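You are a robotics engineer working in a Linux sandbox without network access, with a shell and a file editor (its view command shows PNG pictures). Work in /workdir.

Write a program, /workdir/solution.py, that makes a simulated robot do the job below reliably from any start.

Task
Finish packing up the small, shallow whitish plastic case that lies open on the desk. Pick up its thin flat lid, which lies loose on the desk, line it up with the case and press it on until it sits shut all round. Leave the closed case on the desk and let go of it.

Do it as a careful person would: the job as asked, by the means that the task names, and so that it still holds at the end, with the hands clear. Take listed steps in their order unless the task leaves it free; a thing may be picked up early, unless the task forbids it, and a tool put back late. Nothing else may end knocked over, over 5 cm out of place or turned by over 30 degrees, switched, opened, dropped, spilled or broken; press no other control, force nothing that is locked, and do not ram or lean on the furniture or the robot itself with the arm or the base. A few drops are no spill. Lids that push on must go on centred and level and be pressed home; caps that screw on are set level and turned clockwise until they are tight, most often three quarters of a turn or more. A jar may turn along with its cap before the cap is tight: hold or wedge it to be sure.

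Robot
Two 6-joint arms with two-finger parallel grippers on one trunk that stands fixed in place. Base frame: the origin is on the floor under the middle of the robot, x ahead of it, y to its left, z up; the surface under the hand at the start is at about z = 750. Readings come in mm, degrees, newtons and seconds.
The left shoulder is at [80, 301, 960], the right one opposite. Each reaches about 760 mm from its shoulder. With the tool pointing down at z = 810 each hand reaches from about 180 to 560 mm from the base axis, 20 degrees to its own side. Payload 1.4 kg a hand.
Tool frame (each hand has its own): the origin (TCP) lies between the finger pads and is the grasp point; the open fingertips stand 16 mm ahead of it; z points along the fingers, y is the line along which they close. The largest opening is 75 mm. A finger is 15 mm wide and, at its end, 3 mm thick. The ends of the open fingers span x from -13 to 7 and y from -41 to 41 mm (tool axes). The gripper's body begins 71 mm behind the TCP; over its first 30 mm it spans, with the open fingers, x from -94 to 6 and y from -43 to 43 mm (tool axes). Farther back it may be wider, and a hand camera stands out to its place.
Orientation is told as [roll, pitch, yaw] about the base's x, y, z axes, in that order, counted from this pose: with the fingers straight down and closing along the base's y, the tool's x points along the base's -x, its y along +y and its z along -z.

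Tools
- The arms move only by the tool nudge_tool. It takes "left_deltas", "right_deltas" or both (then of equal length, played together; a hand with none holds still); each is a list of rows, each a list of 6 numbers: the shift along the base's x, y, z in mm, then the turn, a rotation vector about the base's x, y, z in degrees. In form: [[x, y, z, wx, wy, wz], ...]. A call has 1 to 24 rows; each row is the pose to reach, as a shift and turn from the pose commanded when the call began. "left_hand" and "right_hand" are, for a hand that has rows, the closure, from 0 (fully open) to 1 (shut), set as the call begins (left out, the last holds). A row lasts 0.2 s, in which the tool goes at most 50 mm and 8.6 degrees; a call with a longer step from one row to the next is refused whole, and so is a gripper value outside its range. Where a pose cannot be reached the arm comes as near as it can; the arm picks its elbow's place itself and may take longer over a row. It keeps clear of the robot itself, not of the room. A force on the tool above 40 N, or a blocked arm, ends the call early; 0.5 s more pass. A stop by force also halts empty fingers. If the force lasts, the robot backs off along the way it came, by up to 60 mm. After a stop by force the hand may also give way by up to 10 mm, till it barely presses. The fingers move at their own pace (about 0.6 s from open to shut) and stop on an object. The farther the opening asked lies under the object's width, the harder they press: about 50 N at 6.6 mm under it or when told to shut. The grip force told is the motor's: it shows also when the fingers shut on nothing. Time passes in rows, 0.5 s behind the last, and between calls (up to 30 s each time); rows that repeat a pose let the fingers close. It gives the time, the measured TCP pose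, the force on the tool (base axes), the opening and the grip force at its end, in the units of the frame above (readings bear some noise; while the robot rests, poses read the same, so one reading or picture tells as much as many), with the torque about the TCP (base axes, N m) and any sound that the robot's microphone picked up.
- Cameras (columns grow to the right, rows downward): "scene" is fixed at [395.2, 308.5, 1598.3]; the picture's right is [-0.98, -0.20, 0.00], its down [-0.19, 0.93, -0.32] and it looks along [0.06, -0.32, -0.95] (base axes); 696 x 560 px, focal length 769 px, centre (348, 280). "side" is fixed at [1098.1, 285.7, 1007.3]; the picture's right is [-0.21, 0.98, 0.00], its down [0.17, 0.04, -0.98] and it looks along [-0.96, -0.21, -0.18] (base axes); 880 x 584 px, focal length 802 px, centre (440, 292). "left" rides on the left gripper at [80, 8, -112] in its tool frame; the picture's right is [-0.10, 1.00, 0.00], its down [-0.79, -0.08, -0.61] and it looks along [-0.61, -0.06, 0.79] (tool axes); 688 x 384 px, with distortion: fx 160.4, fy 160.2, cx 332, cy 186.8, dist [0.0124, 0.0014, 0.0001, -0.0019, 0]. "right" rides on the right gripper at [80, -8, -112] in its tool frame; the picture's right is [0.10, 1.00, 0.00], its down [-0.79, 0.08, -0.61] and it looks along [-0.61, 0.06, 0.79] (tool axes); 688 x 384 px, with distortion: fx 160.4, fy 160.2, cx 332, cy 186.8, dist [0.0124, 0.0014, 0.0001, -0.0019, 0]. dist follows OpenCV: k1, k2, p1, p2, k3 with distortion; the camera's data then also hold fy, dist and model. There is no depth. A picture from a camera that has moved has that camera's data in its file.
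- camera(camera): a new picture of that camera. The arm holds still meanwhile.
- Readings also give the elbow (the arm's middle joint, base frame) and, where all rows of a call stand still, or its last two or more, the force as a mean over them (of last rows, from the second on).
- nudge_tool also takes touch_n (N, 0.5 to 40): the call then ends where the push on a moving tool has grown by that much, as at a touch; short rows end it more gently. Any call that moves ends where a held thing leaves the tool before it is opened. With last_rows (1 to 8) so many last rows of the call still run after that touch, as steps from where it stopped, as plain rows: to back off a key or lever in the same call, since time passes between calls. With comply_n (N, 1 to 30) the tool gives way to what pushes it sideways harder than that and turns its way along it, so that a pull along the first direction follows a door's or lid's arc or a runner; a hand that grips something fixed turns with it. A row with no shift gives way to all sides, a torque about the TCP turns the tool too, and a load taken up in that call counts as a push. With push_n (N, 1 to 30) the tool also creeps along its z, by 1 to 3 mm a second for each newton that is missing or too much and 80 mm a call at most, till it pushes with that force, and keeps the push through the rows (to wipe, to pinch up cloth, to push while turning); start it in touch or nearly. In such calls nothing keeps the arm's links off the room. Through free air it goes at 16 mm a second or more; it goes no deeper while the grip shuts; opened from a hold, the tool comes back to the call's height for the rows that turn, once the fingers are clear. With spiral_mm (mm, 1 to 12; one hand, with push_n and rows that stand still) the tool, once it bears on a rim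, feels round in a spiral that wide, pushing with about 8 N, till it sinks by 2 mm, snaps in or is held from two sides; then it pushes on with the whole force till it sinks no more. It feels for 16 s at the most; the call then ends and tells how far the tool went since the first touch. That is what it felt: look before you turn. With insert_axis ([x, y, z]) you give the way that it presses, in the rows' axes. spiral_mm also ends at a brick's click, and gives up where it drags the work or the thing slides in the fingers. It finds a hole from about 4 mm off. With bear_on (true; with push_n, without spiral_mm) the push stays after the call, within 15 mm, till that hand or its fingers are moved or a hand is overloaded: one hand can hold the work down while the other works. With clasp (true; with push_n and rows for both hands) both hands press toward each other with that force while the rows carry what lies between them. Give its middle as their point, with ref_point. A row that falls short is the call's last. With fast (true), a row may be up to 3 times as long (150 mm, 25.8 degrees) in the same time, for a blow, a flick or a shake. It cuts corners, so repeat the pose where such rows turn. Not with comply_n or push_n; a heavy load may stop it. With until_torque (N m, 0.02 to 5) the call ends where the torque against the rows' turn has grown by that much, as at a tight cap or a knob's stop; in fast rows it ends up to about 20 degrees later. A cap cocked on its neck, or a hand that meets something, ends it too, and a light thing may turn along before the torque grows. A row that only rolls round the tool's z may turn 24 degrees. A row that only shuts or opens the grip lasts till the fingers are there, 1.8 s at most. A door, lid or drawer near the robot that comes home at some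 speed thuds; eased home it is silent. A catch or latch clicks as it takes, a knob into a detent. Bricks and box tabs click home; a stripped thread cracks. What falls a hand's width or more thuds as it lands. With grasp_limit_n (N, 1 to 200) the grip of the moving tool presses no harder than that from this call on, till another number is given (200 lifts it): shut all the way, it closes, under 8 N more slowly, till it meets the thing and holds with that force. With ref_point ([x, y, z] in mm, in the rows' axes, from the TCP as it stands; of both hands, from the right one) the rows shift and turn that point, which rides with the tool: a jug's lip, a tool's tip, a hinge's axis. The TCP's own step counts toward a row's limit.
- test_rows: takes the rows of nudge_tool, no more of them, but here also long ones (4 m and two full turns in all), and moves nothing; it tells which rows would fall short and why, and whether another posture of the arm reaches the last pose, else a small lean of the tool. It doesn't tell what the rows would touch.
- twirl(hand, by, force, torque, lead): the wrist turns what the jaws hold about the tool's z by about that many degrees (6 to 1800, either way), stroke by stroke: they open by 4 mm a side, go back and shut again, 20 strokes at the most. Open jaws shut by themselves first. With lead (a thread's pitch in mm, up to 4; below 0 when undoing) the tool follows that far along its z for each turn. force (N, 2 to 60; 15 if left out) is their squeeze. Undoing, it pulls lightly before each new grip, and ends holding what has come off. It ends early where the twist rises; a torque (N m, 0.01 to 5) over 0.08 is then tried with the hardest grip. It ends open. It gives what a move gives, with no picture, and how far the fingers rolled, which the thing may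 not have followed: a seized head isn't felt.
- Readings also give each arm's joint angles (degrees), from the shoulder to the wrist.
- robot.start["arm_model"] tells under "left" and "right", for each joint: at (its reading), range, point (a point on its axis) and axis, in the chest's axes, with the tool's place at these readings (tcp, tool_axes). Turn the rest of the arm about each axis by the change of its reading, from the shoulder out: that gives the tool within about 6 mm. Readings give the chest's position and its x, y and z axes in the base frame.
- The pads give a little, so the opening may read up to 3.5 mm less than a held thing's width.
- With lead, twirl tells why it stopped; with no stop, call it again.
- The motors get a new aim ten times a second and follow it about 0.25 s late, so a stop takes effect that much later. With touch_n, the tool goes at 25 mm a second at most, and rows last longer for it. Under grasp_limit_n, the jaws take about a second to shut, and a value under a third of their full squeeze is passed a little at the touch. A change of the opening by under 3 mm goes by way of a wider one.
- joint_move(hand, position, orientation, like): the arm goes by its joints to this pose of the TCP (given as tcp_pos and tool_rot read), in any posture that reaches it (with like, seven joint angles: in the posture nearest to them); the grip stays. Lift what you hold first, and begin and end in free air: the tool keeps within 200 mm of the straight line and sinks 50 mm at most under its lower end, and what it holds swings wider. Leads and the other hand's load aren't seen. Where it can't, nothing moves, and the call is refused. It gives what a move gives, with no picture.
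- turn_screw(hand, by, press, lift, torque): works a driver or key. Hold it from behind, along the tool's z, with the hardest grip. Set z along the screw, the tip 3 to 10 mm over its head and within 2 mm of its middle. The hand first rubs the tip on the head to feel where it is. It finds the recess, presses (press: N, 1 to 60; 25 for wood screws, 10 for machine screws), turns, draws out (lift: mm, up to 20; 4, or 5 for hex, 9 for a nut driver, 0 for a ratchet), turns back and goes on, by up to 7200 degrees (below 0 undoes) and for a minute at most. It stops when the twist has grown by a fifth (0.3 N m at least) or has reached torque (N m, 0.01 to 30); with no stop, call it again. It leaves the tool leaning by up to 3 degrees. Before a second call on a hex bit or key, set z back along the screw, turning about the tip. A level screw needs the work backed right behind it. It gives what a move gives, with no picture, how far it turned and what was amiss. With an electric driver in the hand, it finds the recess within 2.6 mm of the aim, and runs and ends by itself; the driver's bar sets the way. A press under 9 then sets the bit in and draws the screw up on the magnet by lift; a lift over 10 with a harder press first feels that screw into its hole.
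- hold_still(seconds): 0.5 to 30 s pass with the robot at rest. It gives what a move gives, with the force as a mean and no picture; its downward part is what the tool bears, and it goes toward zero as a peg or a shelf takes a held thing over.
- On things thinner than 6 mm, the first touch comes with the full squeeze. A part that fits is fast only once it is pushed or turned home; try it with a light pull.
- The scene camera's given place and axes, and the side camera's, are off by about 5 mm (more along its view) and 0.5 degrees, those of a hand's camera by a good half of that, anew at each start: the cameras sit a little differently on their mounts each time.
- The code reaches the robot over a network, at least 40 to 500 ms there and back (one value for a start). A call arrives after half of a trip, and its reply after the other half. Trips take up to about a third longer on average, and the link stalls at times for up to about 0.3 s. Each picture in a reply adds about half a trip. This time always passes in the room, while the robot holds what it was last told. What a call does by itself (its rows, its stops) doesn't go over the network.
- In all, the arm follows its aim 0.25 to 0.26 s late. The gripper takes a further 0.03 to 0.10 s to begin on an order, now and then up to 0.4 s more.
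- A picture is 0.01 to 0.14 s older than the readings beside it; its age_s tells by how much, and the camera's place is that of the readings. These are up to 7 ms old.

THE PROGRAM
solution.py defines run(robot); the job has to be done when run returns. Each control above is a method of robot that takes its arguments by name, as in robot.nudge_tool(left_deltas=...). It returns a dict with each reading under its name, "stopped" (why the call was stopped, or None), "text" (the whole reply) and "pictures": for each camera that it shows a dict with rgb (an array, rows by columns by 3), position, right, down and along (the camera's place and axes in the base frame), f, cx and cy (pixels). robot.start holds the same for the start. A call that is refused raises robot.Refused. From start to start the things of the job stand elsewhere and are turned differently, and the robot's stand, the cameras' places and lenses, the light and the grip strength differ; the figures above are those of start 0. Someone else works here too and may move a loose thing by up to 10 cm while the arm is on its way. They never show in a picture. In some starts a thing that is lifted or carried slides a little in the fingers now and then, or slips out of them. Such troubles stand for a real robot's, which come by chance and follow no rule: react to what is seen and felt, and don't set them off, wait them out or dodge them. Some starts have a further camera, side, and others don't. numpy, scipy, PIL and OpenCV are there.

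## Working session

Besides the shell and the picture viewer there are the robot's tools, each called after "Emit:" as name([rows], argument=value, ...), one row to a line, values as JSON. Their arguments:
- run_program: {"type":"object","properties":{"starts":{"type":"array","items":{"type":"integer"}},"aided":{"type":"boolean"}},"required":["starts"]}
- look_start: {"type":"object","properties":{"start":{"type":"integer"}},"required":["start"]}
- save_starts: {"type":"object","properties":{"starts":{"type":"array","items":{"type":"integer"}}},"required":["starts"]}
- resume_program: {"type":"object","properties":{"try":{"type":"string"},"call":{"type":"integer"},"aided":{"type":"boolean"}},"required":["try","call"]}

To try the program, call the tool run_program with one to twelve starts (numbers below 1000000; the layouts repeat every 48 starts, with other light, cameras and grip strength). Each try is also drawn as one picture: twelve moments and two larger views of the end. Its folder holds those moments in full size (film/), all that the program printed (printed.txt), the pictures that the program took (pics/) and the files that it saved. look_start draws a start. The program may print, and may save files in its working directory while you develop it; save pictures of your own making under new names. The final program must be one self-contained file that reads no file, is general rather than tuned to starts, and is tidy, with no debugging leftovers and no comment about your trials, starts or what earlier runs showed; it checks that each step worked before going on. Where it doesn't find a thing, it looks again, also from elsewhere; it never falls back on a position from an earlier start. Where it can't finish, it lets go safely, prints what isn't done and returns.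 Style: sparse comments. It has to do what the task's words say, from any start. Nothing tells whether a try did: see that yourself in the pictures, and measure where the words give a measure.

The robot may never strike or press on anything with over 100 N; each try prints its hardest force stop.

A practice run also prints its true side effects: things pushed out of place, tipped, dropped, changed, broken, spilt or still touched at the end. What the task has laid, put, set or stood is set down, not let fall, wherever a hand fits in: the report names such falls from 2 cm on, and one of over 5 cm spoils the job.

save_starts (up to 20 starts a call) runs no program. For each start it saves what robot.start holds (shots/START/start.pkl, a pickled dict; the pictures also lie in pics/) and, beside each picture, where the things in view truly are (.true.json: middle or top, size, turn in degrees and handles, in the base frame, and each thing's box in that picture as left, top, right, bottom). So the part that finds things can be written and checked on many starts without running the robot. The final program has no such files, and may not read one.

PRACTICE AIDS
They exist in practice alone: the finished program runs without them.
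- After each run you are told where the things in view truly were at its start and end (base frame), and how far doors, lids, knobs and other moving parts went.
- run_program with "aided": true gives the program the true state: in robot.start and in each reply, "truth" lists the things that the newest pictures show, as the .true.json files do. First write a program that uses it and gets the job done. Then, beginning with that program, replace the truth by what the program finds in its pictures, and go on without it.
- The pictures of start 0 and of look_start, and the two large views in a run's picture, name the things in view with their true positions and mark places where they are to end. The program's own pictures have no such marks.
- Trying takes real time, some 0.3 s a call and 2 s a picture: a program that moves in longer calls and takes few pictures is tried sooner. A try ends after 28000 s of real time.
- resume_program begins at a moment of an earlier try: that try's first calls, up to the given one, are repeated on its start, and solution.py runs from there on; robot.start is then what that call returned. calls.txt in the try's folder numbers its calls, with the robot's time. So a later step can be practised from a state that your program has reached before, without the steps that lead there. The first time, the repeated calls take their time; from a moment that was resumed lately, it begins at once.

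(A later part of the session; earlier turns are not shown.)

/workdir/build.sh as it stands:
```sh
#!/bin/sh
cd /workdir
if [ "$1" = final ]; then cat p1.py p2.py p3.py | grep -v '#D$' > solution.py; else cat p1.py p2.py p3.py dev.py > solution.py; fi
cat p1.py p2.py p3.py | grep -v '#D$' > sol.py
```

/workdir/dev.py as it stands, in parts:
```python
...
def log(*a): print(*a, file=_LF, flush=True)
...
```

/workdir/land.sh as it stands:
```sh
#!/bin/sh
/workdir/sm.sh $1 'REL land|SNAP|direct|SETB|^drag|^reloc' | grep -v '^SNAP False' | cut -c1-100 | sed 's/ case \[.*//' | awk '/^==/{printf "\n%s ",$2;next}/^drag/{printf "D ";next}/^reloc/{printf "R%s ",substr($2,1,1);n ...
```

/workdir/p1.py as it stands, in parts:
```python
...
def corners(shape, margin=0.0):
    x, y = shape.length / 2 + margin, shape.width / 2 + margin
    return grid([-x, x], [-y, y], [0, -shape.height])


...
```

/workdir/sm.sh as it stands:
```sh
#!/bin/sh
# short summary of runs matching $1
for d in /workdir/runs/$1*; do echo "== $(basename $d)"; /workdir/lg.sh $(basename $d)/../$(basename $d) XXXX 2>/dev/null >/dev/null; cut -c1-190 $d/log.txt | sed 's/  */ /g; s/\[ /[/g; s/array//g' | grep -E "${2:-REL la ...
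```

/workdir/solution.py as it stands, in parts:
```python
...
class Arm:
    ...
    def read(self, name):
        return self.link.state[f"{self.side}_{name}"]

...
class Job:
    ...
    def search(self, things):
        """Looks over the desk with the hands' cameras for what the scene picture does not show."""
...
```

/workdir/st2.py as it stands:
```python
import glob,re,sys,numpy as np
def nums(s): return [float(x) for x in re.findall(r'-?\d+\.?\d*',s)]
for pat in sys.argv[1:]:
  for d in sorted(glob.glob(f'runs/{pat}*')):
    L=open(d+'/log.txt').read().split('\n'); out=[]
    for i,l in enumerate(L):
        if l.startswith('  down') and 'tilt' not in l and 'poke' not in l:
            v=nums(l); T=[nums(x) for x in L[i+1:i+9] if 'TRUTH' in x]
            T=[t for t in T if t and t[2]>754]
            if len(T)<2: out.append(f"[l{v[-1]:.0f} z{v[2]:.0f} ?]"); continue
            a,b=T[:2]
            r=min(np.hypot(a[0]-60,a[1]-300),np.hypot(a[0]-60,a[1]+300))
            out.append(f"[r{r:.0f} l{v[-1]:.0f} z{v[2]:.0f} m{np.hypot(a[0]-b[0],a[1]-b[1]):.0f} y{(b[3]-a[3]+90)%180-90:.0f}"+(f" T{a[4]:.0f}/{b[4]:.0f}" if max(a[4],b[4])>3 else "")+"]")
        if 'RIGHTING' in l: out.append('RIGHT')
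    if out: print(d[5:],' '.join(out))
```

Emit:
run_program(starts=[609283,24939,60035,86929,784619,66847,567951,685542,190246,407482,797529,890049], aided=true)

```text
start 609283: the program ran to its end; ended at 141 s after 62 calls; force stops 0; side effects: none; picture: runs/047_start609283/film.png
truly, at the start (base frame, mm): small plastic case middle [593.0, 156.0, 756.0], turned 60.0 degrees; plastic case lid middle [438.0, -85.0, 752.0], turned -135.0 degrees; pen middle [537.0, -254.0, 755.0], turned -65.0 degrees; stubby screwdriver middle [594.0, -184.0, 766.0], turned -25.0 degrees; right control key middle [673.0, -311.0, 775.0], slid to -0.0 (shut 0.0, open 4.0)
truly, at the end (base frame, mm): small plastic case middle [459.0, 22.0, 756.0], turned 41.0 degrees; plastic case lid middle [459.0, 22.0, 763.0], turned -139.0 degrees; stubby screwdriver middle [594.0, -184.0, 766.0], turned -25.0 degrees; pen middle [537.0, -254.0, 755.0], turned -65.0 degrees; right alt key middle [717.0, -255.0, 775.0], slid to -0.0 (shut 0.0, open 4.0); function key middle [703.0, -274.0, 775.0], slid to -0.0 (shut 0.0, open 4.0); menu key middle [688.0, -293.0, 775.0], slid to -0.0 (shut 0.0, open 4.0); space key middle [761.0, -199.0, 775.0], slid to -0.0 (shut 0.0, open 4.0); right control key middle [673.0, -311.0, 775.0], slid to -0.0 (shut 0.0, open 4.0); full stop key middle [731.0, -269.0, 775.0], slid to -0.0 (shut 0.0, open 4.0); comma key middle [742.0, -254.0, 775.0], slid to -0.0 (shut 0.0, open 4.0); slash key middle [719.0, -284.0, 775.0], slid to -0.0 (shut 0.0, open 4.0); m key middle [754.0, -239.0, 775.0], slid to -0.0 (shut 0.0, open 4.0); n key middle [766.0, -224.0, 775.0], slid to -0.0 (shut 0.0, open 4.0); right shift key middle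 [697.0, -312.0, 776.0], slid to -0.0 (shut 0.0, open 4.0); left alt key middle [805.0, -143.0, 775.0], slid to -0.0 (shut 0.0, open 4.0)
truly, parts that move: right control key slides from 0 (shut) to 4 (open) mm: -0 at the start, -0 to -0 on the way, -0 at the end; kitchen scale tare button slides from 0 (shut) to 2 (open) mm: -0 at the start, -0 to -0 on the way, -0 at the end; dock power button slides from 0 (shut) to 2 (open) mm: -0 at the start, -0 to -0 on the way, -0 at the end; left control key slides from 0 (shut) to 4 (open) mm: -0 at the start, -0 to -0 on the way, -0 at the end; system key slides from 0 (shut) to 4 (open) mm: -0 at the start, -0 to -0 on the way, -0 at the end; left alt key slides from 0 (shut) to 4 (open) mm: -0 at the start, -0 to -0 on the way, -0 at the end; left shift key slides from 0 (shut) to 4 (open) mm: -0 at the start, -0 to -0 on the way, -0 at the end; z key slides from 0 (shut) to 4 (open) mm: -0 at the start, -0 to -0 on the way, -0 at the end
Setback: the case is not where it was.
The case is shut.

start 24939: the program ran to its end; ended at 117 s after 50 calls; force stops 0; side effects: none; picture: runs/047_start24939/film.png
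truly, at the start (base frame, mm): small plastic case middle [533.0, 259.0, 756.0], turned 109.0 degrees; plastic case lid middle [474.0, 21.0, 752.0], turned -135.0 degrees; pen middle [573.0, -148.0, 755.0], turned -65.0 degrees; stubby screwdriver middle [629.0, -78.0, 766.0], turned -25.0 degrees
truly, at the end (base frame, mm): small plastic case middle [404.0, 81.0, 756.0], turned 43.0 degrees; plastic case lid middle [404.0, 81.0, 763.0], turned -136.0 degrees; stubby screwdriver middle [629.0, -78.0, 766.0], turned -25.0 degrees; pen middle [573.0, -148.0, 755.0], turned -65.0 degrees; right control key middle [709.0, -205.0, 775.0], slid to -0.0 (shut 0.0, open 4.0); menu key middle [723.0, -187.0, 775.0], slid to -0.0 (shut 0.0, open 4.0)
truly, parts that move: kitchen scale tare button slides from 0 (shut) to 2 (open) mm: -0 at the start, -0 to -0 on the way, -0 at the end; dock copy button slides from 0 (shut) to 2 (open) mm: -0 at the start, -0 to -0 on the way, -0 at the end; dock power button slides from 0 (shut) to 2 (open) mm: -0 at the start, -0 to -0 on the way, -0 at the end; left control key slides from 0 (shut) to 4 (open) mm: -0 at the start, -0 to -0 on the way, -0 at the end; system key slides from 0 (shut) to 4 (open) mm: -0 at the start, -0 to -0 on the way, -0 at the end; left alt key slides from 0 (shut) to 4 (open) mm: -0 at the start, -0 to -0 on the way, -0 at the end; space key slides from 0 (shut) to 4 (open) mm: -0 at the start, -0 to -0 on the way, -0 at the end; left shift key slides from 0 (shut) to 4 (open) mm: -0 at the start, -0 to -0 on the way, -0 at the end
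The case is shut.

start 60035: the program ran to its end; ended at 99 s after 49 calls; force stops 0; side effects: none; picture: runs/047_start60035/film.png
truly, at the start (base frame, mm): small plastic case middle [602.0, 134.0, 756.0], turned 147.0 degrees; plastic case lid middle [474.0, 21.0, 752.0], turned -135.0 degrees; pen middle [573.0, -148.0, 755.0], turned -65.0 degrees; stubby screwdriver middle [629.0, -78.0, 766.0], turned -25.0 degrees
truly, at the end (base frame, mm): small plastic case middle [485.0, 107.0, 756.0], turned 160.0 degrees; plastic case lid middle [485.0, 107.0, 763.0], turned 159.0 degrees; kitchen scale middle [283.0, -523.0, 759.0], turned -135.0 degrees; kitchen scale tare button middle [183.0, -501.0, 769.0], slid to -0.0 (shut 0.0, open 2.0); dock copy button middle [433.0, -631.0, 802.0], slid to -0.0 (shut 0.0, open 2.0); cereal bowl middle [530.0, -474.0, 784.0], turned -135.0 degrees; drive dock middle [481.0, -622.0, 776.0], turned -135.0 degrees; stubby screwdriver middle [629.0, -78.0, 766.0], turned -25.0 degrees; pen middle [573.0, -148.0, 755.0], turned -65.0 degrees; computer mouse middle [651.0, -325.0, 769.0], turned -129.0 degrees
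truly, parts that move: kitchen scale tare button slides from 0 (shut) to 2 (open) mm: -0 at the start, -0 to -0 on the way, -0 at the end; dock copy button slides from 0 (shut) to 2 (open) mm: -0 at the start, -0 to -0 on the way, -0 at the end; dock power button slides from 0 (shut) to 2 (open) mm: -0 at the start, -0 to -0 on the way, -0 at the end; left alt key slides from 0 (shut) to 4 (open) mm: -0 at the start, -0 to -0 on the way, -0 at the end; system key slides from 0 (shut) to 4 (open) mm: -0 at the start, -0 to -0 on the way, -0 at the end; left control key slides from 0 (shut) to 4 (open) mm: -0 at the start, -0 to -0 on the way, -0 at the end; space key slides from 0 (shut) to 4 (open) mm: -0 at the start, -0 to -0 on the way, -0 at the end; x key slides from 0 (shut) to 4 (open) mm: -0 at the start, -0 to -0 on the way, -0 at the end
The case is shut.

start 86929: the program ran to its end; ended at 182 s after 81 calls; force stops 0; side effects: none; picture: runs/047_start86929/film.png
truly, at the start (base frame, mm): small plastic case middle [684.0, 20.0, 756.0], turned -49.0 degrees; plastic case lid middle [438.0, -85.0, 752.0], turned -135.0 degrees; pen middle [537.0, -255.0, 755.0], turned -65.0 degrees; stubby screwdriver middle [594.0, -184.0, 766.0], turned -25.0 degrees; right control key middle [673.0, -312.0, 775.0], slid to -0.0 (shut 0.0, open 4.0); computer mouse middle [615.0, -431.0, 769.0], turned -129.0 degrees; menu key middle [688.0, -293.0, 775.0], slid to -0.0 (shut 0.0, open 4.0); function key middle [703.0, -274.0, 775.0], slid to -0.0 (shut 0.0, open 4.0); right shift key middle [697.0, -312.0, 776.0], slid to -0.0 (shut 0.0, open 4.0); right alt key middle [717.0, -255.0, 775.0], slid to -0.0 (shut 0.0, open 4.0);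 slash key middle [719.0, -284.0, 775.0], slid to -0.0 (shut 0.0, open 4.0); enter key middle [709.0, -328.0, 776.0], slid to -0.0 (shut 0.0, open 4.0); full stop key middle [731.0, -269.0, 775.0], slid to -0.0 (shut 0.0, open 4.0); quote key middle [728.0, -303.0, 776.0], slid to -0.0 (shut 0.0, open 4.0); cereal bowl middle [495.0, -580.0, 784.0], turned -135.0 degrees; backslash key middle [720.0, -345.0, 777.0], slid to -0.0 (shut 0.0, open 4.0)
truly, at the end (base frame, mm): small plastic case middle [504.0, -140.0, 756.0], turned -19.0 degrees; plastic case lid middle [504.0, -140.0, 763.0], turned 160.0 degrees; stubby screwdriver middle [594.0, -184.0, 766.0], turned -25.0 degrees; pen middle [537.0, -255.0, 755.0], turned -65.0 degrees; right control key middle [673.0, -312.0, 775.0], slid to -0.0 (shut 0.0, open 4.0); menu key middle [688.0, -293.0, 775.0], slid to -0.0 (shut 0.0, open 4.0); function key middle [703.0, -274.0, 775.0], slid to -0.0 (shut 0.0, open 4.0); right alt key middle [717.0, -255.0, 775.0], slid to -0.0 (shut 0.0, open 4.0); right shift key middle [697.0, -312.0, 776.0], slid to -0.0 (shut 0.0, open 4.0); slash key middle [719.0, -284.0, 775.0], slid to -0.0 (shut 0.0, open 4.0); full stop key middle [731.0, -269.0, 775.0], slid to -0.0 (shut 0.0, open 4.0); comma key middle [742.0, -254.0, 775.0], slid to -0.0 (shut 0.0, open 4.0); enter key middle [709.0, -328.0, 776.0], slid to -0.0 (shut 0.0, open 4.0); quote key middle [728.0, -303.0, 776.0], slid to -0.0 (shut 0.0, open 4.0); space key middle [761.0, -199.0, 775.0], slid to -0.0 (shut 0.0, open 4.0); m key middle [754.0, -239.0, 775.0], slid to -0.0 (shut 0.0, open 4.0)
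truly, parts that move: right control key slides from 0 (shut) to 4 (open) mm: -0 at the start, -0 to -0 on the way, -0 at the end; menu key slides from 0 (shut) to 4 (open) mm: -0 at the start, -0 to -0 on the way, -0 at the end; function key slides from 0 (shut) to 4 (open) mm: -0 at the start, -0 to -0 on the way, -0 at the end; right shift key slides from 0 (shut) to 4 (open) mm: -0 at the start, -0 to -0 on the way, -0 at the end; right alt key slides from 0 (shut) to 4 (open) mm: -0 at the start, -0 to -0 on the way, -0 at the end; slash key slides from 0 (shut) to 4 (open) mm: -0 at the start, -0 to -0 on the way, -0 at the end; enter key slides from 0 (shut) to 4 (open) mm: -0 at the start, -0 to -0 on the way, -0 at the end; full stop key slides from 0 (shut) to 4 (open) mm: -0 at the start, -0 to -0 on the way, -0 at the end
The case is shut.

start 784619: the program ran to its end; ended at 73 s after 47 calls; force stops 0; side effects: none; picture: runs/047_start784619/film.png
truly, at the start (base frame, mm): small plastic case middle [547.0, -62.0, 756.0], turned 45.0 degrees; plastic case lid middle [474.0, -49.0, 752.0], turned -135.0 degrees; pen middle [573.0, -219.0, 755.0], turned -65.0 degrees; stubby screwdriver middle [629.0, -148.0, 766.0], turned -25.0 degrees; computer mouse middle [651.0, -396.0, 769.0], turned -129.0 degrees; kitchen scale tare button middle [183.0, -572.0, 769.0], slid to -0.0 (shut 0.0, open 2.0); kitchen scale middle [283.0, -594.0, 759.0], turned -135.0 degrees; cereal bowl middle [530.0, -544.0, 784.0], turned -135.0 degrees; function key middle [738.0, -239.0, 775.0], slid to -0.0 (shut 0.0, open 4.0)
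truly, at the end (base frame, mm): small plastic case middle [545.0, -62.0, 756.0], turned 45.0 degrees; plastic case lid middle [545.0, -62.0, 763.0], turned -135.0 degrees; stubby screwdriver middle [629.0, -148.0, 766.0], turned -25.0 degrees; pen middle [573.0, -219.0, 755.0], turned -65.0 degrees; right control key middle [709.0, -276.0, 775.0], slid to -0.0 (shut 0.0, open 4.0); menu key middle [723.0, -258.0, 775.0], slid to -0.0 (shut 0.0, open 4.0); function key middle [738.0, -239.0, 775.0], slid to -0.0 (shut 0.0, open 4.0); right alt key middle [752.0, -220.0, 775.0], slid to -0.0 (shut 0.0, open 4.0); right shift key middle [732.0, -277.0, 776.0], slid to -0.0 (shut 0.0, open 4.0); slash key middle [754.0, -249.0, 775.0], slid to -0.0 (shut 0.0, open 4.0); full stop key middle [766.0, -234.0, 775.0], slid to -0.0 (shut 0.0, open 4.0); comma key middle [778.0, -219.0, 775.0], slid to -0.0 (shut 0.0, open 4.0); space key middle [796.0, -164.0, 775.0], slid to -0.0 (shut 0.0, open 4.0); m key middle [789.0, -204.0, 775.0], slid to -0.0 (shut 0.0, open 4.0); enter key middle [744.0, -292.0, 776.0], slid to -0.0 (shut 0.0, open 4.0); quote key middle [763.0, -268.0, 776.0], slid to -0.0 (shut 0.0, open 4.0)
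truly, parts that move: kitchen scale tare button slides from 0 (shut) to 2 (open) mm: -0 at the start, -0 to -0 on the way, -0 at the end; function key slides from 0 (shut) to 4 (open) mm: -0 at the start, -0 to -0 on the way, -0 at the end; dock power button slides from 0 (shut) to 2 (open) mm: -0 at the start, -0 to -0 on the way, -0 at the end; dock copy button slides from 0 (shut) to 2 (open) mm: -0 at the start, -0 to -0 on the way, -0 at the end; right alt key slides from 0 (shut) to 4 (open) mm: -0 at the start, -0 to -0 on the way, -0 at the end; space key slides from 0 (shut) to 4 (open) mm: -0 at the start, -0 to -0 on the way, -0 at the end; n key slides from 0 (shut) to 4 (open) mm: -0 at the start, -0 to -0 on the way, -0 at the end; b key slides from 0 (shut) to 4 (open) mm: -0 at the start, -0 to -0 on the way, -0 at the end
The case is shut.

start 66847: the program ran to its end; ended at 189 s after 83 calls; force stops 0; side effects: none; picture: runs/047_start66847/film.png
truly, at the start (base frame, mm): small plastic case middle [747.0, 170.0, 756.0], turned 10.0 degrees; plastic case lid middle [544.0, -49.0, 752.0], turned -135.0 degrees; pen middle [643.0, -219.0, 755.0], turned -65.0 degrees; stubby screwdriver middle [700.0, -148.0, 766.0], turned -25.0 degrees
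truly, at the end (base frame, mm): small plastic case middle [538.0, 31.0, 756.0], turned 35.0 degrees; plastic case lid middle [538.0, 31.0, 763.0], turned -144.0 degrees; stubby screwdriver middle [700.0, -148.0, 766.0], turned -25.0 degrees; pen middle [643.0, -219.0, 755.0], turned -65.0 degrees; menu key middle [794.0, -258.0, 775.0], slid to -0.0 (shut 0.0, open 4.0); function key middle [809.0, -239.0, 775.0], slid to -0.0 (shut 0.0, open 4.0); right control key middle [779.0, -276.0, 775.0], slid to -0.0 (shut 0.0, open 4.0); right alt key middle [823.0, -220.0, 775.0], slid to -0.0 (shut 0.0, open 4.0); space key middle [867.0, -164.0, 775.0], slid to -0.0 (shut 0.0, open 4.0); right shift key middle [803.0, -277.0, 776.0], slid to -0.0 (shut 0.0, open 4.0); slash key middle [825.0, -249.0, 775.0], slid to -0.0 (shut 0.0, open 4.0); full stop key middle [837.0, -234.0, 775.0], slid to -0.0 (shut 0.0, open 4.0)
truly, parts that move: kitchen scale tare button slides from 0 (shut) to 2 (open) mm: -0 at the start, -0 to -0 on the way, -0 at the end; dock copy button slides from 0 (shut) to 2 (open) mm: -0 at the start, -0 to -0 on the way, -0 at the end; dock power button slides from 0 (shut) to 2 (open) mm: -0 at the start, -0 to -0 on the way, -0 at the end; left control key slides from 0 (shut) to 4 (open) mm: -0 at the start, -0 to -0 on the way, -0 at the end; system key slides from 0 (shut) to 4 (open) mm: -0 at the start, -0 to -0 on the way, -0 at the end; left alt key slides from 0 (shut) to 4 (open) mm: -0 at the start, -0 to -0 on the way, -0 at the end; left shift key slides from 0 (shut) to 4 (open) mm: -0 at the start, -0 to -0 on the way, -0 at the end; z key slides from 0 (shut) to 4 (open) mm: -0 at the start, -0 to -0 on the way, -0 at the end
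The case is shut.

start 567951: the program ran to its end; ended at 171 s after 65 calls; force stops 0; side effects: none; picture: runs/047_start567951/film.png
truly, at the start (base frame, mm): small plastic case middle [635.0, 30.0, 756.0], turned -41.0 degrees; plastic case lid middle [509.0, -14.0, 752.0], turned -135.0 degrees; pen middle [608.0, -184.0, 755.0], turned -65.0 degrees
truly, at the end (base frame, mm): small plastic case middle [434.0, 22.0, 756.0], turned 21.0 degrees; plastic case lid middle [434.0, 22.0, 763.0], turned -158.0 degrees; pen middle [608.0, -184.0, 755.0], turned -65.0 degrees; stubby screwdriver middle [665.0, -113.0, 766.0], turned -25.0 degrees; right control key middle [744.0, -241.0, 775.0], slid to -0.0 (shut 0.0, open 4.0); menu key middle [759.0, -222.0, 775.0], slid to -0.0 (shut 0.0, open 4.0)
truly, parts that move: kitchen scale tare button slides from 0 (shut) to 2 (open) mm: -0 at the start, -0 to -0 on the way, -0 at the end; dock copy button slides from 0 (shut) to 2 (open) mm: -0 at the start, -0 to -0 on the way, -0 at the end; dock power button slides from 0 (shut) to 2 (open) mm: -0 at the start, -0 to -0 on the way, -0 at the end; space key slides from 0 (shut) to 4 (open) mm: -0 at the start, -0 to -0 on the way, -0 at the end; right alt key slides from 0 (shut) to 4 (open) mm: -0 at the start, -0 to -0 on the way, -0 at the end; left alt key slides from 0 (shut) to 4 (open) mm: -0 at the start, -0 to -0 on the way, -0 at the end; function key slides from 0 (shut) to 4 (open) mm: -0 at the start, -0 to -0 on the way, -0 at the end; system key slides from 0 (shut) to 4 (open) mm: -0 at the start, -0 to -0 on the way, -0 at the end
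Setback: the case is not where it was.
The case is shut.

start 685542: the program ran to its end; ended at 104 s after 49 calls; force stops 0; side effects: none; picture: runs/047_start685542/film.png
truly, at the start (base frame, mm): small plastic case middle [589.0, 171.0, 756.0], turned 151.0 degrees; plastic case lid middle [474.0, -49.0, 752.0], turned -135.0 degrees; pen middle [573.0, -219.0, 755.0], turned -65.0 degrees; stubby screwdriver middle [629.0, -148.0, 766.0], turned -25.0 degrees
truly, at the end (base frame, mm): small plastic case middle [418.0, 19.0, 756.0], turned -179.0 degrees; plastic case lid middle [418.0, 19.0, 763.0], turned -179.0 degrees; stubby screwdriver middle [629.0, -148.0, 766.0], turned -25.0 degrees; pen middle [573.0, -219.0, 755.0], turned -65.0 degrees; right control key middle [709.0, -276.0, 775.0], slid to -0.0 (shut 0.0, open 4.0); menu key middle [723.0, -257.0, 775.0], slid to -0.0 (shut 0.0, open 4.0)
truly, parts that move: dock power button slides from 0 (shut) to 2 (open) mm: -0 at the start, -0 to -0 on the way, -0 at the end; dock copy button slides from 0 (shut) to 2 (open) mm: -0 at the start, -0 to -0 on the way, -0 at the end; left control key slides from 0 (shut) to 4 (open) mm: -0 at the start, -0 to -0 on the way, -0 at the end; system key slides from 0 (shut) to 4 (open) mm: -0 at the start, -0 to -0 on the way, -0 at the end; left alt key slides from 0 (shut) to 4 (open) mm: -0 at the start, -0 to -0 on the way, -0 at the end; left shift key slides from 0 (shut) to 4 (open) mm: -0 at the start, -0 to -0 on the way, -0 at the end; z key slides from 0 (shut) to 4 (open) mm: -0 at the start, -0 to -0 on the way, -0 at the end; function key slides from 0 (shut) to 4 (open) mm: -0 at the start, -0 to -0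 on the way, -0 at the end
The case is shut.

start 190246: the program ran to its end; ended at 168 s after 57 calls; force stops 0; side effects: none; picture: runs/047_start190246/film.png
truly, at the start (base frame, mm): small plastic case middle [468.0, 218.0, 756.0], turned -126.0 degrees; plastic case lid middle [438.0, -14.0, 752.0], turned -135.0 degrees; pen middle [537.0, -184.0, 755.0], turned -65.0 degrees; stubby screwdriver middle [594.0, -113.0, 766.0], turned -25.0 degrees
truly, at the end (base frame, mm): small plastic case middle [369.0, 36.0, 756.0], turned -135.0 degrees; plastic case lid middle [369.0, 36.0, 763.0], turned -134.0 degrees; pen middle [537.0, -184.0, 755.0], turned -65.0 degrees; stubby screwdriver middle [594.0, -113.0, 766.0], turned -25.0 degrees; right control key middle [673.0, -241.0, 775.0], slid to -0.0 (shut 0.0, open 4.0); menu key middle [688.0, -222.0, 775.0], slid to -0.0 (shut 0.0, open 4.0)
truly, parts that move: dock power button slides from 0 (shut) to 2 (open) mm: -0 at the start, -0 to -0 on the way, -0 at the end; kitchen scale tare button slides from 0 (shut) to 2 (open) mm: -0 at the start, -0 to -0 on the way, -0 at the end; system key slides from 0 (shut) to 4 (open) mm: -0 at the start, -0 to -0 on the way, -0 at the end; left alt key slides from 0 (shut) to 4 (open) mm: -0 at the start, -0 to -0 on the way, -0 at the end; left control key slides from 0 (shut) to 4 (open) mm: -0 at the start, -0 to -0 on the way, -0 at the end; space key slides from 0 (shut) to 4 (open) mm: -0 at the start, -0 to -0 on the way, -0 at the end; right alt key slides from 0 (shut) to 4 (open) mm: -0 at the start, -0 to -0 on the way, -0 at the end; function key slides from 0 (shut) to 4 (open) mm: -0 at the start, -0 to -0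 on the way, -0 at the end
Setback: the case is not where it was.
The case is shut.

start 407482: the program ran to its end; ended at 124 s after 60 calls; force stops 0; side effects: none; picture: runs/047_start407482/film.png
truly, at the start (base frame, mm): small plastic case middle [635.0, -23.0, 756.0], turned 144.0 degrees; plastic case lid middle [544.0, -49.0, 752.0], turned -135.0 degrees; pen middle [643.0, -219.0, 755.0], turned -65.0 degrees
truly, at the end (base frame, mm): small plastic case middle [550.0, -142.0, 756.0], turned 159.0 degrees; plastic case lid middle [550.0, -142.0, 763.0], turned 160.0 degrees; pen middle [643.0, -219.0, 755.0], turned -65.0 degrees; stubby screwdriver middle [700.0, -148.0, 766.0], turned -25.0 degrees; right control key middle [779.0, -276.0, 775.0], slid to -0.0 (shut 0.0, open 4.0); menu key middle [794.0, -258.0, 775.0], slid to -0.0 (shut 0.0, open 4.0); function key middle [809.0, -239.0, 775.0], slid to -0.0 (shut 0.0, open 4.0); computer mouse middle [721.0, -396.0, 769.0], turned -129.0 degrees; right shift key middle [803.0, -277.0, 776.0], slid to -0.0 (shut 0.0, open 4.0); right alt key middle [823.0, -220.0, 775.0], slid to -0.0 (shut 0.0, open 4.0); enter key middle [815.0, -292.0, 776.0], slid to -0.0 (shut 0.0, open 4.0); backslash key middle [826.0, -309.0, 777.0], slid to -0.0 (shut 0.0, open 4.0); space key middle [867.0, -164.0, 775.0], slid to -0.0 (shut 0.0, open 4.0); n key middle [872.0, -189.0, 775.0], slid to -0.0 (shut 0.0, open 4.0); backspace key middle [844.0, -317.0, 778.0], slid to -0.0 (shut 0.0, open 4.0); b key middle [883.0, -174.0, 775.0], slid to -0.0 (shut 0.0, open 4.0)
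truly, parts that move: kitchen scale tare button slides from 0 (shut) to 2 (open) mm: -0 at the start, -0 to -0 on the way, -0 at the end; dock copy button slides from 0 (shut) to 2 (open) mm: -0 at the start, -0 to -0 on the way, -0 at the end; dock power button slides from 0 (shut) to 2 (open) mm: -0 at the start, -0 to -0 on the way, -0 at the end; space key slides from 0 (shut) to 4 (open) mm: -0 at the start, -0 to -0 on the way, -0 at the end; right alt key slides from 0 (shut) to 4 (open) mm: -0 at the start, -0 to -0 on the way, -0 at the end; function key slides from 0 (shut) to 4 (open) mm: -0 at the start, -0 to -0 on the way, -0 at the end; left alt key slides from 0 (shut) to 4 (open) mm: -0 at the start, -0 to -0 on the way, -0 at the end; menu key slides from 0 (shut) to 4 (open) mm: -0 at the start, -0 to -0 on the way, -0 at the end
The case is shut.

start 797529: the program ran to its end; ended at 99 s after 49 calls; force stops 0; side effects: none; picture: runs/047_start797529/film.png
truly, at the start (base frame, mm): small plastic case middle [678.0, 217.0, 756.0], turned -71.0 degrees; plastic case lid middle [509.0, -14.0, 752.0], turned -135.0 degrees; pen middle [608.0, -184.0, 755.0], turned -65.0 degrees
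truly, at the end (base frame, mm): small plastic case middle [528.0, 76.0, 756.0], turned -113.0 degrees; plastic case lid middle [528.0, 76.0, 763.0], turned -114.0 degrees; kitchen scale tare button middle [219.0, -537.0, 769.0], slid to -0.0 (shut 0.0, open 2.0); kitchen scale middle [318.0, -559.0, 759.0], turned -135.0 degrees; stubby screwdriver middle [665.0, -113.0, 766.0], turned -25.0 degrees; cereal bowl middle [566.0, -509.0, 784.0], turned -135.0 degrees; pen middle [608.0, -184.0, 755.0], turned -65.0 degrees; drive dock middle [516.0, -658.0, 776.0], turned -135.0 degrees
truly, parts that move: kitchen scale tare button slides from 0 (shut) to 2 (open) mm: -0 at the start, -0 to -0 on the way, -0 at the end; dock copy button slides from 0 (shut) to 2 (open) mm: -0 at the start, -0 to -0 on the way, -0 at the end; dock power button slides from 0 (shut) to 2 (open) mm: -0 at the start, -0 to -0 on the way, -0 at the end; left control key slides from 0 (shut) to 4 (open) mm: -0 at the start, -0 to -0 on the way, -0 at the end; system key slides from 0 (shut) to 4 (open) mm: -0 at the start, -0 to -0 on the way, -0 at the end; left alt key slides from 0 (shut) to 4 (open) mm: -0 at the start, -0 to -0 on the way, -0 at the end; left shift key slides from 0 (shut) to 4 (open) mm: -0 at the start, -0 to -0 on the way, -0 at the end; z key slides from 0 (shut) to 4 (open) mm: -0 at the start, -0 to -0 on the way, -0 at the end
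The case is shut.

start 890049: the program ran to its end; ended at 132 s after 56 calls; force stops 0; side effects: none; picture: runs/047_start890049/film.png
truly, at the start (base frame, mm): small plastic case middle [560.0, 133.0, 756.0], turned -69.0 degrees; plastic case lid middle [474.0, -49.0, 752.0], turned -135.0 degrees; pen middle [573.0, -219.0, 755.0], turned -65.0 degrees; stubby screwdriver middle [629.0, -148.0, 766.0], turned -25.0 degrees
truly, at the end (base frame, mm): small plastic case middle [410.0, 6.0, 756.0], turned -141.0 degrees; plastic case lid middle [410.0, 6.0, 763.0], turned -141.0 degrees; stubby screwdriver middle [629.0, -148.0, 766.0], turned -25.0 degrees; pen middle [573.0, -219.0, 755.0], turned -65.0 degrees; right control key middle [709.0, -276.0, 775.0], slid to -0.0 (shut 0.0, open 4.0); menu key middle [723.0, -257.0, 775.0], slid to -0.0 (shut 0.0, open 4.0)
truly, parts that move: dock power button slides from 0 (shut) to 2 (open) mm: -0 at the start, -0 to -0 on the way, -0 at the end; system key slides from 0 (shut) to 4 (open) mm: -0 at the start, -0 to -0 on the way, -0 at the end; left alt key slides from 0 (shut) to 4 (open) mm: -0 at the start, -0 to -0 on the way, -0 at the end; left control key slides from 0 (shut) to 4 (open) mm: -0 at the start, -0 to -0 on the way, -0 at the end; space key slides from 0 (shut) to 4 (open) mm: -0 at the start, -0 to -0 on the way, -0 at the end; z key slides from 0 (shut) to 4 (open) mm: -0 at the start, -0 to -0 on the way, -0 at the end; left shift key slides from 0 (shut) to 4 (open) mm: -0 at the start, -0 to -0 on the way, -0 at the end; x key slides from 0 (shut) to 4 (open) mm: -0 at the start, -0 to -0 on the way, -0 at the end
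The case is shut.
```

```bash
cd /workdir && sed -i 1d starts.txt; ./land.sh 047; ./build.sh final; cat > unused.py <<'E'
import ast,re,collections
src=open('solution.py').read(); t=ast.parse(src)
loads=collections.Counter()
for n in ast.walk(t):
    if isinstance(n,ast.Name) and isinstance(n.ctx,ast.Load): loads[n.id]+=1
    if isinstance(n,ast.Attribute) and isinstance(n.ctx,ast.Load): loads[n.attr]+=1
for n in ast.walk(t):
    if isinstance(n,(ast.FunctionDef,ast.ClassDef)) and not loads[n.name]: print('unused def',n.name)
    if isinstance(n,ast.Attribute) and isinstance(n.ctx,ast.Store) and not loads[n.attr]: print('unused attr',n.attr)
    if isinstance(n,ast.alias) and not loads[(n.asname or n.name)]: print('unused import',n.name)
    if isinstance(n,ast.FunctionDef):
        l={x.id for x in ast.walk(n) if isinstance(x,ast.Name) and isinstance(x.ctx,ast.Load)}
        for x in ast.walk(n):
            if isinstance(x,ast.Name) and isinstance(x.ctx,ast.Store) and x.id not in l and x.id!='_': print('unused local',n.name,x.id)
            if isinstance(x,ast.arg) and x.arg not in l and x.arg!='self': print('unused arg',n.name,x.arg)
        if n.args.defaults: print('   defaults',n.name,[a.arg for a in n.args.args[-len(n.args.defaults):]])
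for n in t.body:
    if isinstance(n,ast.Assign) and not loads[n.targets[0].id]: print('unused const',n.targets[0].id)
print([l for l in src.split('\n') if re.search(r'log\(|dbg_|truth|open\(|#D',l)])
print(len(src.split('\n')), max(map(len,src.split('\n'))))
E
python3 unused.py; grep -n "corners(\|\.uncovered(\|line(\[" solution.py; grep -n "#" solution.py
```

```text
047_start190246 Rc X Rc right[0.6. |  [-1.2 -0.2 -1.7] T [0. -0. -0.5]  S14
047_start24939 Rc right[0.16. |  [-1.5 0.2 -1.3] T [0. 0. 0.5]  S14
047_start407482 Rc right[0.20. |  [1. 0.7 -0.1] T [0. 0. 0.5]  S14
047_start567951 Rc X Rc right[0.16. |  [-1.1 0.1 -0.4] T [0. 0. -0.5]  S14
047_start60035 Rc left[0.6. |  [-0. -1.3 -2.2] T [0. -0. 0.5]  S14
047_start609283 Rc X Rc right[0.12. |  [-1.2 0.4 -0.2] T [-0. 0. -0.5]  S14
047_start66847 D D Rc right[0.26. |  [1.1 0.2 -0.8] T [-0. -0. -0.5]  S14
047_start685542 Rc right[0.6. |  [-0.4 -0.6 -1.1] T [0. 0. -0.5]  S14
047_start784619 right[0.20. |  [-2.4 0.7 -1.5] T [-2.9 1.3 0.5] |  [-0.2 0.3 -1.8] T [0.7 -0.7 -0.5]  S14
047_start797529 Rc left[3.20. |  [2. -0.4 -0.9] T [0.9 0.4 -0.5]  S14
047_start86929 D D Rc right[0.6. |  [0.7 1.7 -4.5] T [-0. 0. 0.5]  S14
047_start890049 Rc right[0.6. |  [-1.9 0.1 -1.5] T [-2.8 -0.2 0.5]  S14

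   defaults pose ['p', 'w']
   defaults wrap ['period']
   defaults corners ['margin']
   defaults outline ['step']
   defaults aim ['roll']
   defaults line ['turning']
unused def __init__
   defaults __init__ ['correction']
   defaults sweep ['yaws', 'count']
   defaults sweeps ['yaws']
   defaults fit ['prior', 'covers', 'reaches']
unused def __init__
unused def __init__
unused def __init__
   defaults inverse ['rounds']
   defaults reaches ['most_askew']
   defaults play ['opening']
   defaults move_joints ['least']
   defaults aloft ['level']
unused def __init__
   defaults hover ['piled']
   defaults lid_in_hand ['firm']
   defaults hand_for ['outward']
['        r, g, b = np.log(cv2.GaussianBlur(view.sample(self.cells, view.rgb), (0, 0), 2) + 8).transpose(2, 0, 1)']
1131 120
97:def corners(shape, margin=0.0):
231:            seen = self.uncovered(apply(T, every), covers)
455:        rows = line([self.command, *self.forward(q)[0]], 44, 7.5)[1:]
466:        rows = list(line([self.command, *map(self.as_read, targets)], 25))
471:        q = self.inverse(line([self.reading, *map(self.as_read, targets)], pace))[0]
936:        points = apply(line([start, *targets], 10), np.array([[0, 0, 0], CAMERA]))
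979:        return [apply(arm.hand @ held, corners(LID))] + [apply(arm.hand, finger) for finger in fingers]
12:# Lengths are in mm, angles in degrees. A thing's pose is that of the middle of its top, x along its length.
25:# ---------------------------------------------------------------- geometry
114:# ---------------------------------------------------------------- vision
303:# ---------------------------------------------------------------- arms
308:JOINT_STIFFNESS = np.array([80.0, 80.0, 80.0, 10.0, 10.0, 10.0])  # N m / rad
309:JOINT_FRICTION = np.array([0.2, 0.75, 0.35, 0.35, 0.3, 0.3])  # how far each joint trails its command
526:# ---------------------------------------------------------------- planning
528:# quarter: quarter turns from the thing's length to the way the hand faces; ahead: fingertips past its middle
538:# tilt, roll and how far past the thing's middle the fingertips come down
541:# distance and inward azimuth from a shoulder, and the hand's tilt
543:# errors in height, pitch and roll to allow for, and how much farther to look
732:# ---------------------------------------------------------------- finding things with a hand's camera
770:# ---------------------------------------------------------------- the job
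885:            # The case may stand on its wall: a stroke back that passes over a flat case tips it onto its floor.
971:        self.load.held[1, 3] = held[1, 3]  # the true middle between the fingers
1049:                # A case seen too high or too low is also seen too near or too far.
```

```bash
cd /workdir && python3 - <<'E'
s=open('p1.py').read()
old="""def corners(shape, margin=0.0):
    x, y = shape.length / 2 + margin, shape.width / 2 + margin
"""
new="""def corners(shape):
    x, y = shape.length / 2, shape.width / 2
"""
assert old in s
open('p1.py','w').write(s.replace(old,new))
import glob,ast,collections
c=collections.Counter()
for f in sorted(glob.glob('runs/04[2-7]*/log.txt')):
    for l in open(f):
        if l.startswith('FINAL'):
            v=ast.literal_eval(l[6:])
            if len(v)==2:
                a,b=sorted(v,key=lambda x:x[0][2])
                c[(abs(b[0][0]-a[0][0]),abs(b[0][1]-a[0][1]),a[0][2],b[0][2],a[2],b[2],round(abs((a[1]-b[1]+90)%180-90)))]+=1
            else: print(f,l)
print('dx dy zcase zlid tiltcase tiltlid dyaw'); [print(k,n) for k,n in sorted(c.items())]
E
grep -h "sight pile" runs/04[2-7]*/log.txt | sed 's/\[/ /g; s/\]/ /g' | awk '{print $3, $6}' | sort -k2 -n | awk '{printf "%s/%s ", $1,$2}'; grep -c RIGHTING runs/04[5-7]*/log.txt | grep -v ':0'; python3 st2.py 045 2>/dev/null | cut -c1-150 | head -20
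```

```text
dx dy zcase zlid tiltcase tiltlid dyaw
(0.0, 0.0, 756.0, 763.0, 0, 0, 0) 27
(0.0, 0.0, 756.0, 763.0, 0, 0, 1) 30
(0.0, 0.0, 756.0, 763.0, 0, 0, 2) 3
(0.0, 0.0, 756.0, 763.0, 0, 0, 3) 1
1.0/759.6 1.0/762.6 1.0/763.5 1.0/763.8 1.0/763.8 1.0/764.1 1.0/764.6 1.0/764.8 1.0/764.9 1.0/765.1 1.0/765.1 1.0/765.2 0.98/765.3 1.0/765.3 1.0/765.4 1.0/765.6 1.0/765.6 1.0/765.6 1.0/765.6 1.0/765.6 1.0/765.7 1.0/765.7 0.98/766. 1.0/766. 1.0/766. 1.0/766. 1.0/766.1 1.0/766.2 1.0/766.2 1.0/766.3 1.0/766.3 1.0/766.4 1.0/766.4 1.0/766.5 1.0/766.6 1.0/766.6 1.0/766.8 1.0/766.9 1.0/766.9 1.0/767. 1.0/767. 1.0/767.1 1.0/767.1 1.0/767.1 1.0/767.2 1.0/767.3 1.0/767.3 1.0/767.4 1.0/767.5 1.0/767.5 1.0/767.8 1.0/767.8 1.0/768. 1.0/768.2 1.0/768.5 1.0/768.7 1.0/768.9 1.0/769. 1.0/769.1 1.0/769.9 1.0/770. 045_start568584 [r723 l56 z-1 m19 y-1 T0/5] [r705 l52 z4 m14 y2] [r691 l52 z-2 m18 y2] [r673 l49 z-1 m42 y5]
045_start5790 [r672 l49 z1 m31 y0 T0/4] [r651 l44 z1 m35 y-3] [r638 l49 z4 m22 y0]
045_start922386 [r649 l44 z-0 m42 y-1]
045_start937889 [r667 l49 z1 m51 y-2 T0/4]
```

```bash
cd /workdir && ./build.sh final && python3 -c "import ast;ast.parse(open('solution.py').read())" && md5sum solution.py && cp solution.py bak/final_candidate1.py && cp p1.py bak/p1_ctx6.py; head -1 starts.txt; python3 -c "print([s%48 for s in [773712, 92814, 746417, 154536]])"
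```

```text
0d8222c4bc49f5ea2de12f1bdcd368c3  solution.py
[773712, 92814, 746417, 154536, 236648, 473875, 840263, 149200, 31796, 768458, 559928, 658308]
[0, 30, 17, 24]
```

Emit:
run_program(starts=[773712,92814,746417,154536], aided=true)

```text
start 773712: the program ran to its end; ended at 91 s after 47 calls; force stops 0; side effects: none; picture: runs/048_start773712/film.png
truly, at the start (base frame, mm): small plastic case middle [579.0, 220.0, 756.0], turned 56.0 degrees; plastic case lid middle [509.0, -14.0, 752.0], turned -135.0 degrees; pen middle [608.0, -184.0, 755.0], turned -65.0 degrees; stubby screwdriver middle [665.0, -113.0, 766.0], turned -25.0 degrees
truly, at the end (base frame, mm): small plastic case middle [434.0, 50.0, 756.0], turned 39.0 degrees; plastic case lid middle [434.0, 50.0, 763.0], turned -139.0 degrees; pen middle [608.0, -184.0, 755.0], turned -65.0 degrees; stubby screwdriver middle [665.0, -113.0, 766.0], turned -25.0 degrees
truly, parts that move: dock copy button slides from 0 (shut) to 2 (open) mm: -0 at the start, -0 to -0 on the way, -0 at the end; dock power button slides from 0 (shut) to 2 (open) mm: -0 at the start, -0 to -0 on the way, -0 at the end; system key slides from 0 (shut) to 4 (open) mm: -0 at the start, -0 to -0 on the way, -0 at the end; left control key slides from 0 (shut) to 4 (open) mm: -0 at the start, -0 to -0 on the way, -0 at the end; left alt key slides from 0 (shut) to 4 (open) mm: -0 at the start, -0 to -0 on the way, -0 at the end; space key slides from 0 (shut) to 4 (open) mm: -0 at the start, -0 to -0 on the way, -0 at the end; left shift key slides from 0 (shut) to 4 (open) mm: -0 at the start, -0 to -0 on the way, -0 at the end; z key slides from 0 (shut) to 4 (open) mm: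 -0 at the start, -0 to -0 on the way, -0 at the end
The case is shut.

start 92814: the program ran to its end; ended at 194 s after 89 calls; force stops 0; side effects: none; picture: runs/048_start92814/film.png
truly, at the start (base frame, mm): small plastic case middle [696.0, 83.0, 756.0], turned 26.0 degrees; plastic case lid middle [509.0, -85.0, 752.0], turned -135.0 degrees; pen middle [608.0, -255.0, 755.0], turned -65.0 degrees; stubby screwdriver middle [665.0, -184.0, 766.0], turned -25.0 degrees; right control key middle [744.0, -312.0, 775.0], slid to -0.0 (shut 0.0, open 4.0); menu key middle [759.0, -293.0, 775.0], slid to -0.0 (shut 0.0, open 4.0); computer mouse middle [686.0, -431.0, 769.0], turned -129.0 degrees; function key middle [773.0, -274.0, 775.0], slid to -0.0 (shut 0.0, open 4.0); right shift key middle [768.0, -312.0, 776.0], slid to -0.0 (shut 0.0, open 4.0); right alt key middle [788.0, -255.0, 775.0], slid to -0.0 (shut 0.0, open 4.0); slash key middle [790.0, -284.0, 775.0], slid to -0.0 (shut 0.0, open 4.0); enter key middle [780.0, -328.0, 776.0], slid to -0.0 (shut 0.0, open 4.0)
truly, at the end (base frame, mm): small plastic case middle [477.0, -1.0, 756.0], turned 34.0 degrees; plastic case lid middle [477.0, -1.0, 763.0], turned -146.0 degrees; stubby screwdriver middle [665.0, -184.0, 766.0], turned -25.0 degrees; pen middle [608.0, -255.0, 755.0], turned -65.0 degrees; menu key middle [759.0, -293.0, 775.0], slid to -0.0 (shut 0.0, open 4.0); function key middle [773.0, -274.0, 775.0], slid to -0.0 (shut 0.0, open 4.0); right control key middle [744.0, -312.0, 775.0], slid to -0.0 (shut 0.0, open 4.0)
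truly, parts that move: right control key slides from 0 (shut) to 4 (open) mm: -0 at the start, -0 to -0 on the way, -0 at the end; menu key slides from 0 (shut) to 4 (open) mm: -0 at the start, -0 to -0 on the way, -0 at the end; function key slides from 0 (shut) to 4 (open) mm: -0 at the start, -0 to -0 on the way, -0 at the end; right shift key slides from 0 (shut) to 4 (open) mm: -0 at the start, -0 to -0 on the way, -0 at the end; right alt key slides from 0 (shut) to 4 (open) mm: -0 at the start, -0 to -0 on the way, -0 at the end; slash key slides from 0 (shut) to 4 (open) mm: -0 at the start, -0 to -0 on the way, -0 at the end; enter key slides from 0 (shut) to 4 (open) mm: -0 at the start, -0 to -0 on the way, -0 at the end; kitchen scale tare button slides from 0 (shut) to 2 (open) mm: -0 at the start, -0 to -0 on the way, -0 at the end
The case is shut.

start 746417: the program ran to its end; ended at 118 s after 59 calls; force stops 0; side effects: none; picture: runs/048_start746417/film.png
truly, at the start (base frame, mm): small plastic case middle [619.0, 57.0, 756.0], turned -105.0 degrees; plastic case lid middle [509.0, -14.0, 752.0], turned -135.0 degrees; pen middle [608.0, -184.0, 755.0], turned -65.0 degrees; stubby screwdriver middle [665.0, -113.0, 766.0], turned -25.0 degrees
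truly, at the end (base frame, mm): small plastic case middle [443.0, 34.0, 756.0], turned -139.0 degrees; plastic case lid middle [443.0, 34.0, 763.0], turned -138.0 degrees; stubby screwdriver middle [665.0, -113.0, 766.0], turned -25.0 degrees; pen middle [608.0, -184.0, 755.0], turned -65.0 degrees; right control key middle [744.0, -241.0, 775.0], slid to -0.0 (shut 0.0, open 4.0); menu key middle [759.0, -222.0, 775.0], slid to -0.0 (shut 0.0, open 4.0)
truly, parts that move: dock copy button slides from 0 (shut) to 2 (open) mm: -0 at the start, -0 to -0 on the way, -0 at the end; dock power button slides from 0 (shut) to 2 (open) mm: -0 at the start, -0 to -0 on the way, -0 at the end; space key slides from 0 (shut) to 4 (open) mm: -0 at the start, -0 to -0 on the way, -0 at the end; right alt key slides from 0 (shut) to 4 (open) mm: -0 at the start, -0 to -0 on the way, -0 at the end; function key slides from 0 (shut) to 4 (open) mm: -0 at the start, -0 to -0 on the way, -0 at the end; menu key slides from 0 (shut) to 4 (open) mm: -0 at the start, -0 to -0 on the way, -0 at the end; right control key slides from 0 (shut) to 4 (open) mm: -0 at the start, -0 to -0 on the way, -0 at the end; right shift key slides from 0 (shut) to 4 (open) mm: -0 at the start, -0 to -0 on the way, -0 at the end
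The case is shut.

start 154536: the program ran to its end; ended at 101 s after 48 calls; force stops 0; side effects: none; picture: runs/048_start154536/film.png
truly, at the start (base frame, mm): small plastic case middle [682.0, 137.0, 756.0], turned 98.0 degrees; plastic case lid middle [509.0, -14.0, 752.0], turned -135.0 degrees; pen middle [608.0, -184.0, 755.0], turned -65.0 degrees; stubby screwdriver middle [665.0, -113.0, 766.0], turned -25.0 degrees
truly, at the end (base frame, mm): small plastic case middle [479.0, 75.0, 756.0], turned 40.0 degrees; plastic case lid middle [479.0, 75.0, 763.0], turned -139.0 degrees; stubby screwdriver middle [665.0, -113.0, 766.0], turned -25.0 degrees; pen middle [608.0, -184.0, 755.0], turned -65.0 degrees; menu key middle [759.0, -222.0, 775.0], slid to -0.0 (shut 0.0, open 4.0); right control key middle [744.0, -241.0, 775.0], slid to -0.0 (shut 0.0, open 4.0); function key middle [773.0, -203.0, 775.0], slid to -0.0 (shut 0.0, open 4.0)
truly, parts that move: kitchen scale tare button slides from 0 (shut) to 2 (open) mm: -0 at the start, -0 to -0 on the way, -0 at the end; dock power button slides from 0 (shut) to 2 (open) mm: -0 at the start, -0 to -0 on the way, -0 at the end; system key slides from 0 (shut) to 4 (open) mm: -0 at the start, -0 to -0 on the way, -0 at the end; left control key slides from 0 (shut) to 4 (open) mm: -0 at the start, -0 to -0 on the way, -0 at the end; left alt key slides from 0 (shut) to 4 (open) mm: -0 at the start, -0 to -0 on the way, -0 at the end; space key slides from 0 (shut) to 4 (open) mm: -0 at the start, -0 to -0 on the way, -0 at the end; left shift key slides from 0 (shut) to 4 (open) mm: -0 at the start, -0 to -0 on the way, -0 at the end; z key slides from 0 (shut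) to 4 (open) mm: -0 at the start, -0 to -0 on the way, -0 at the end
The case is shut.
```

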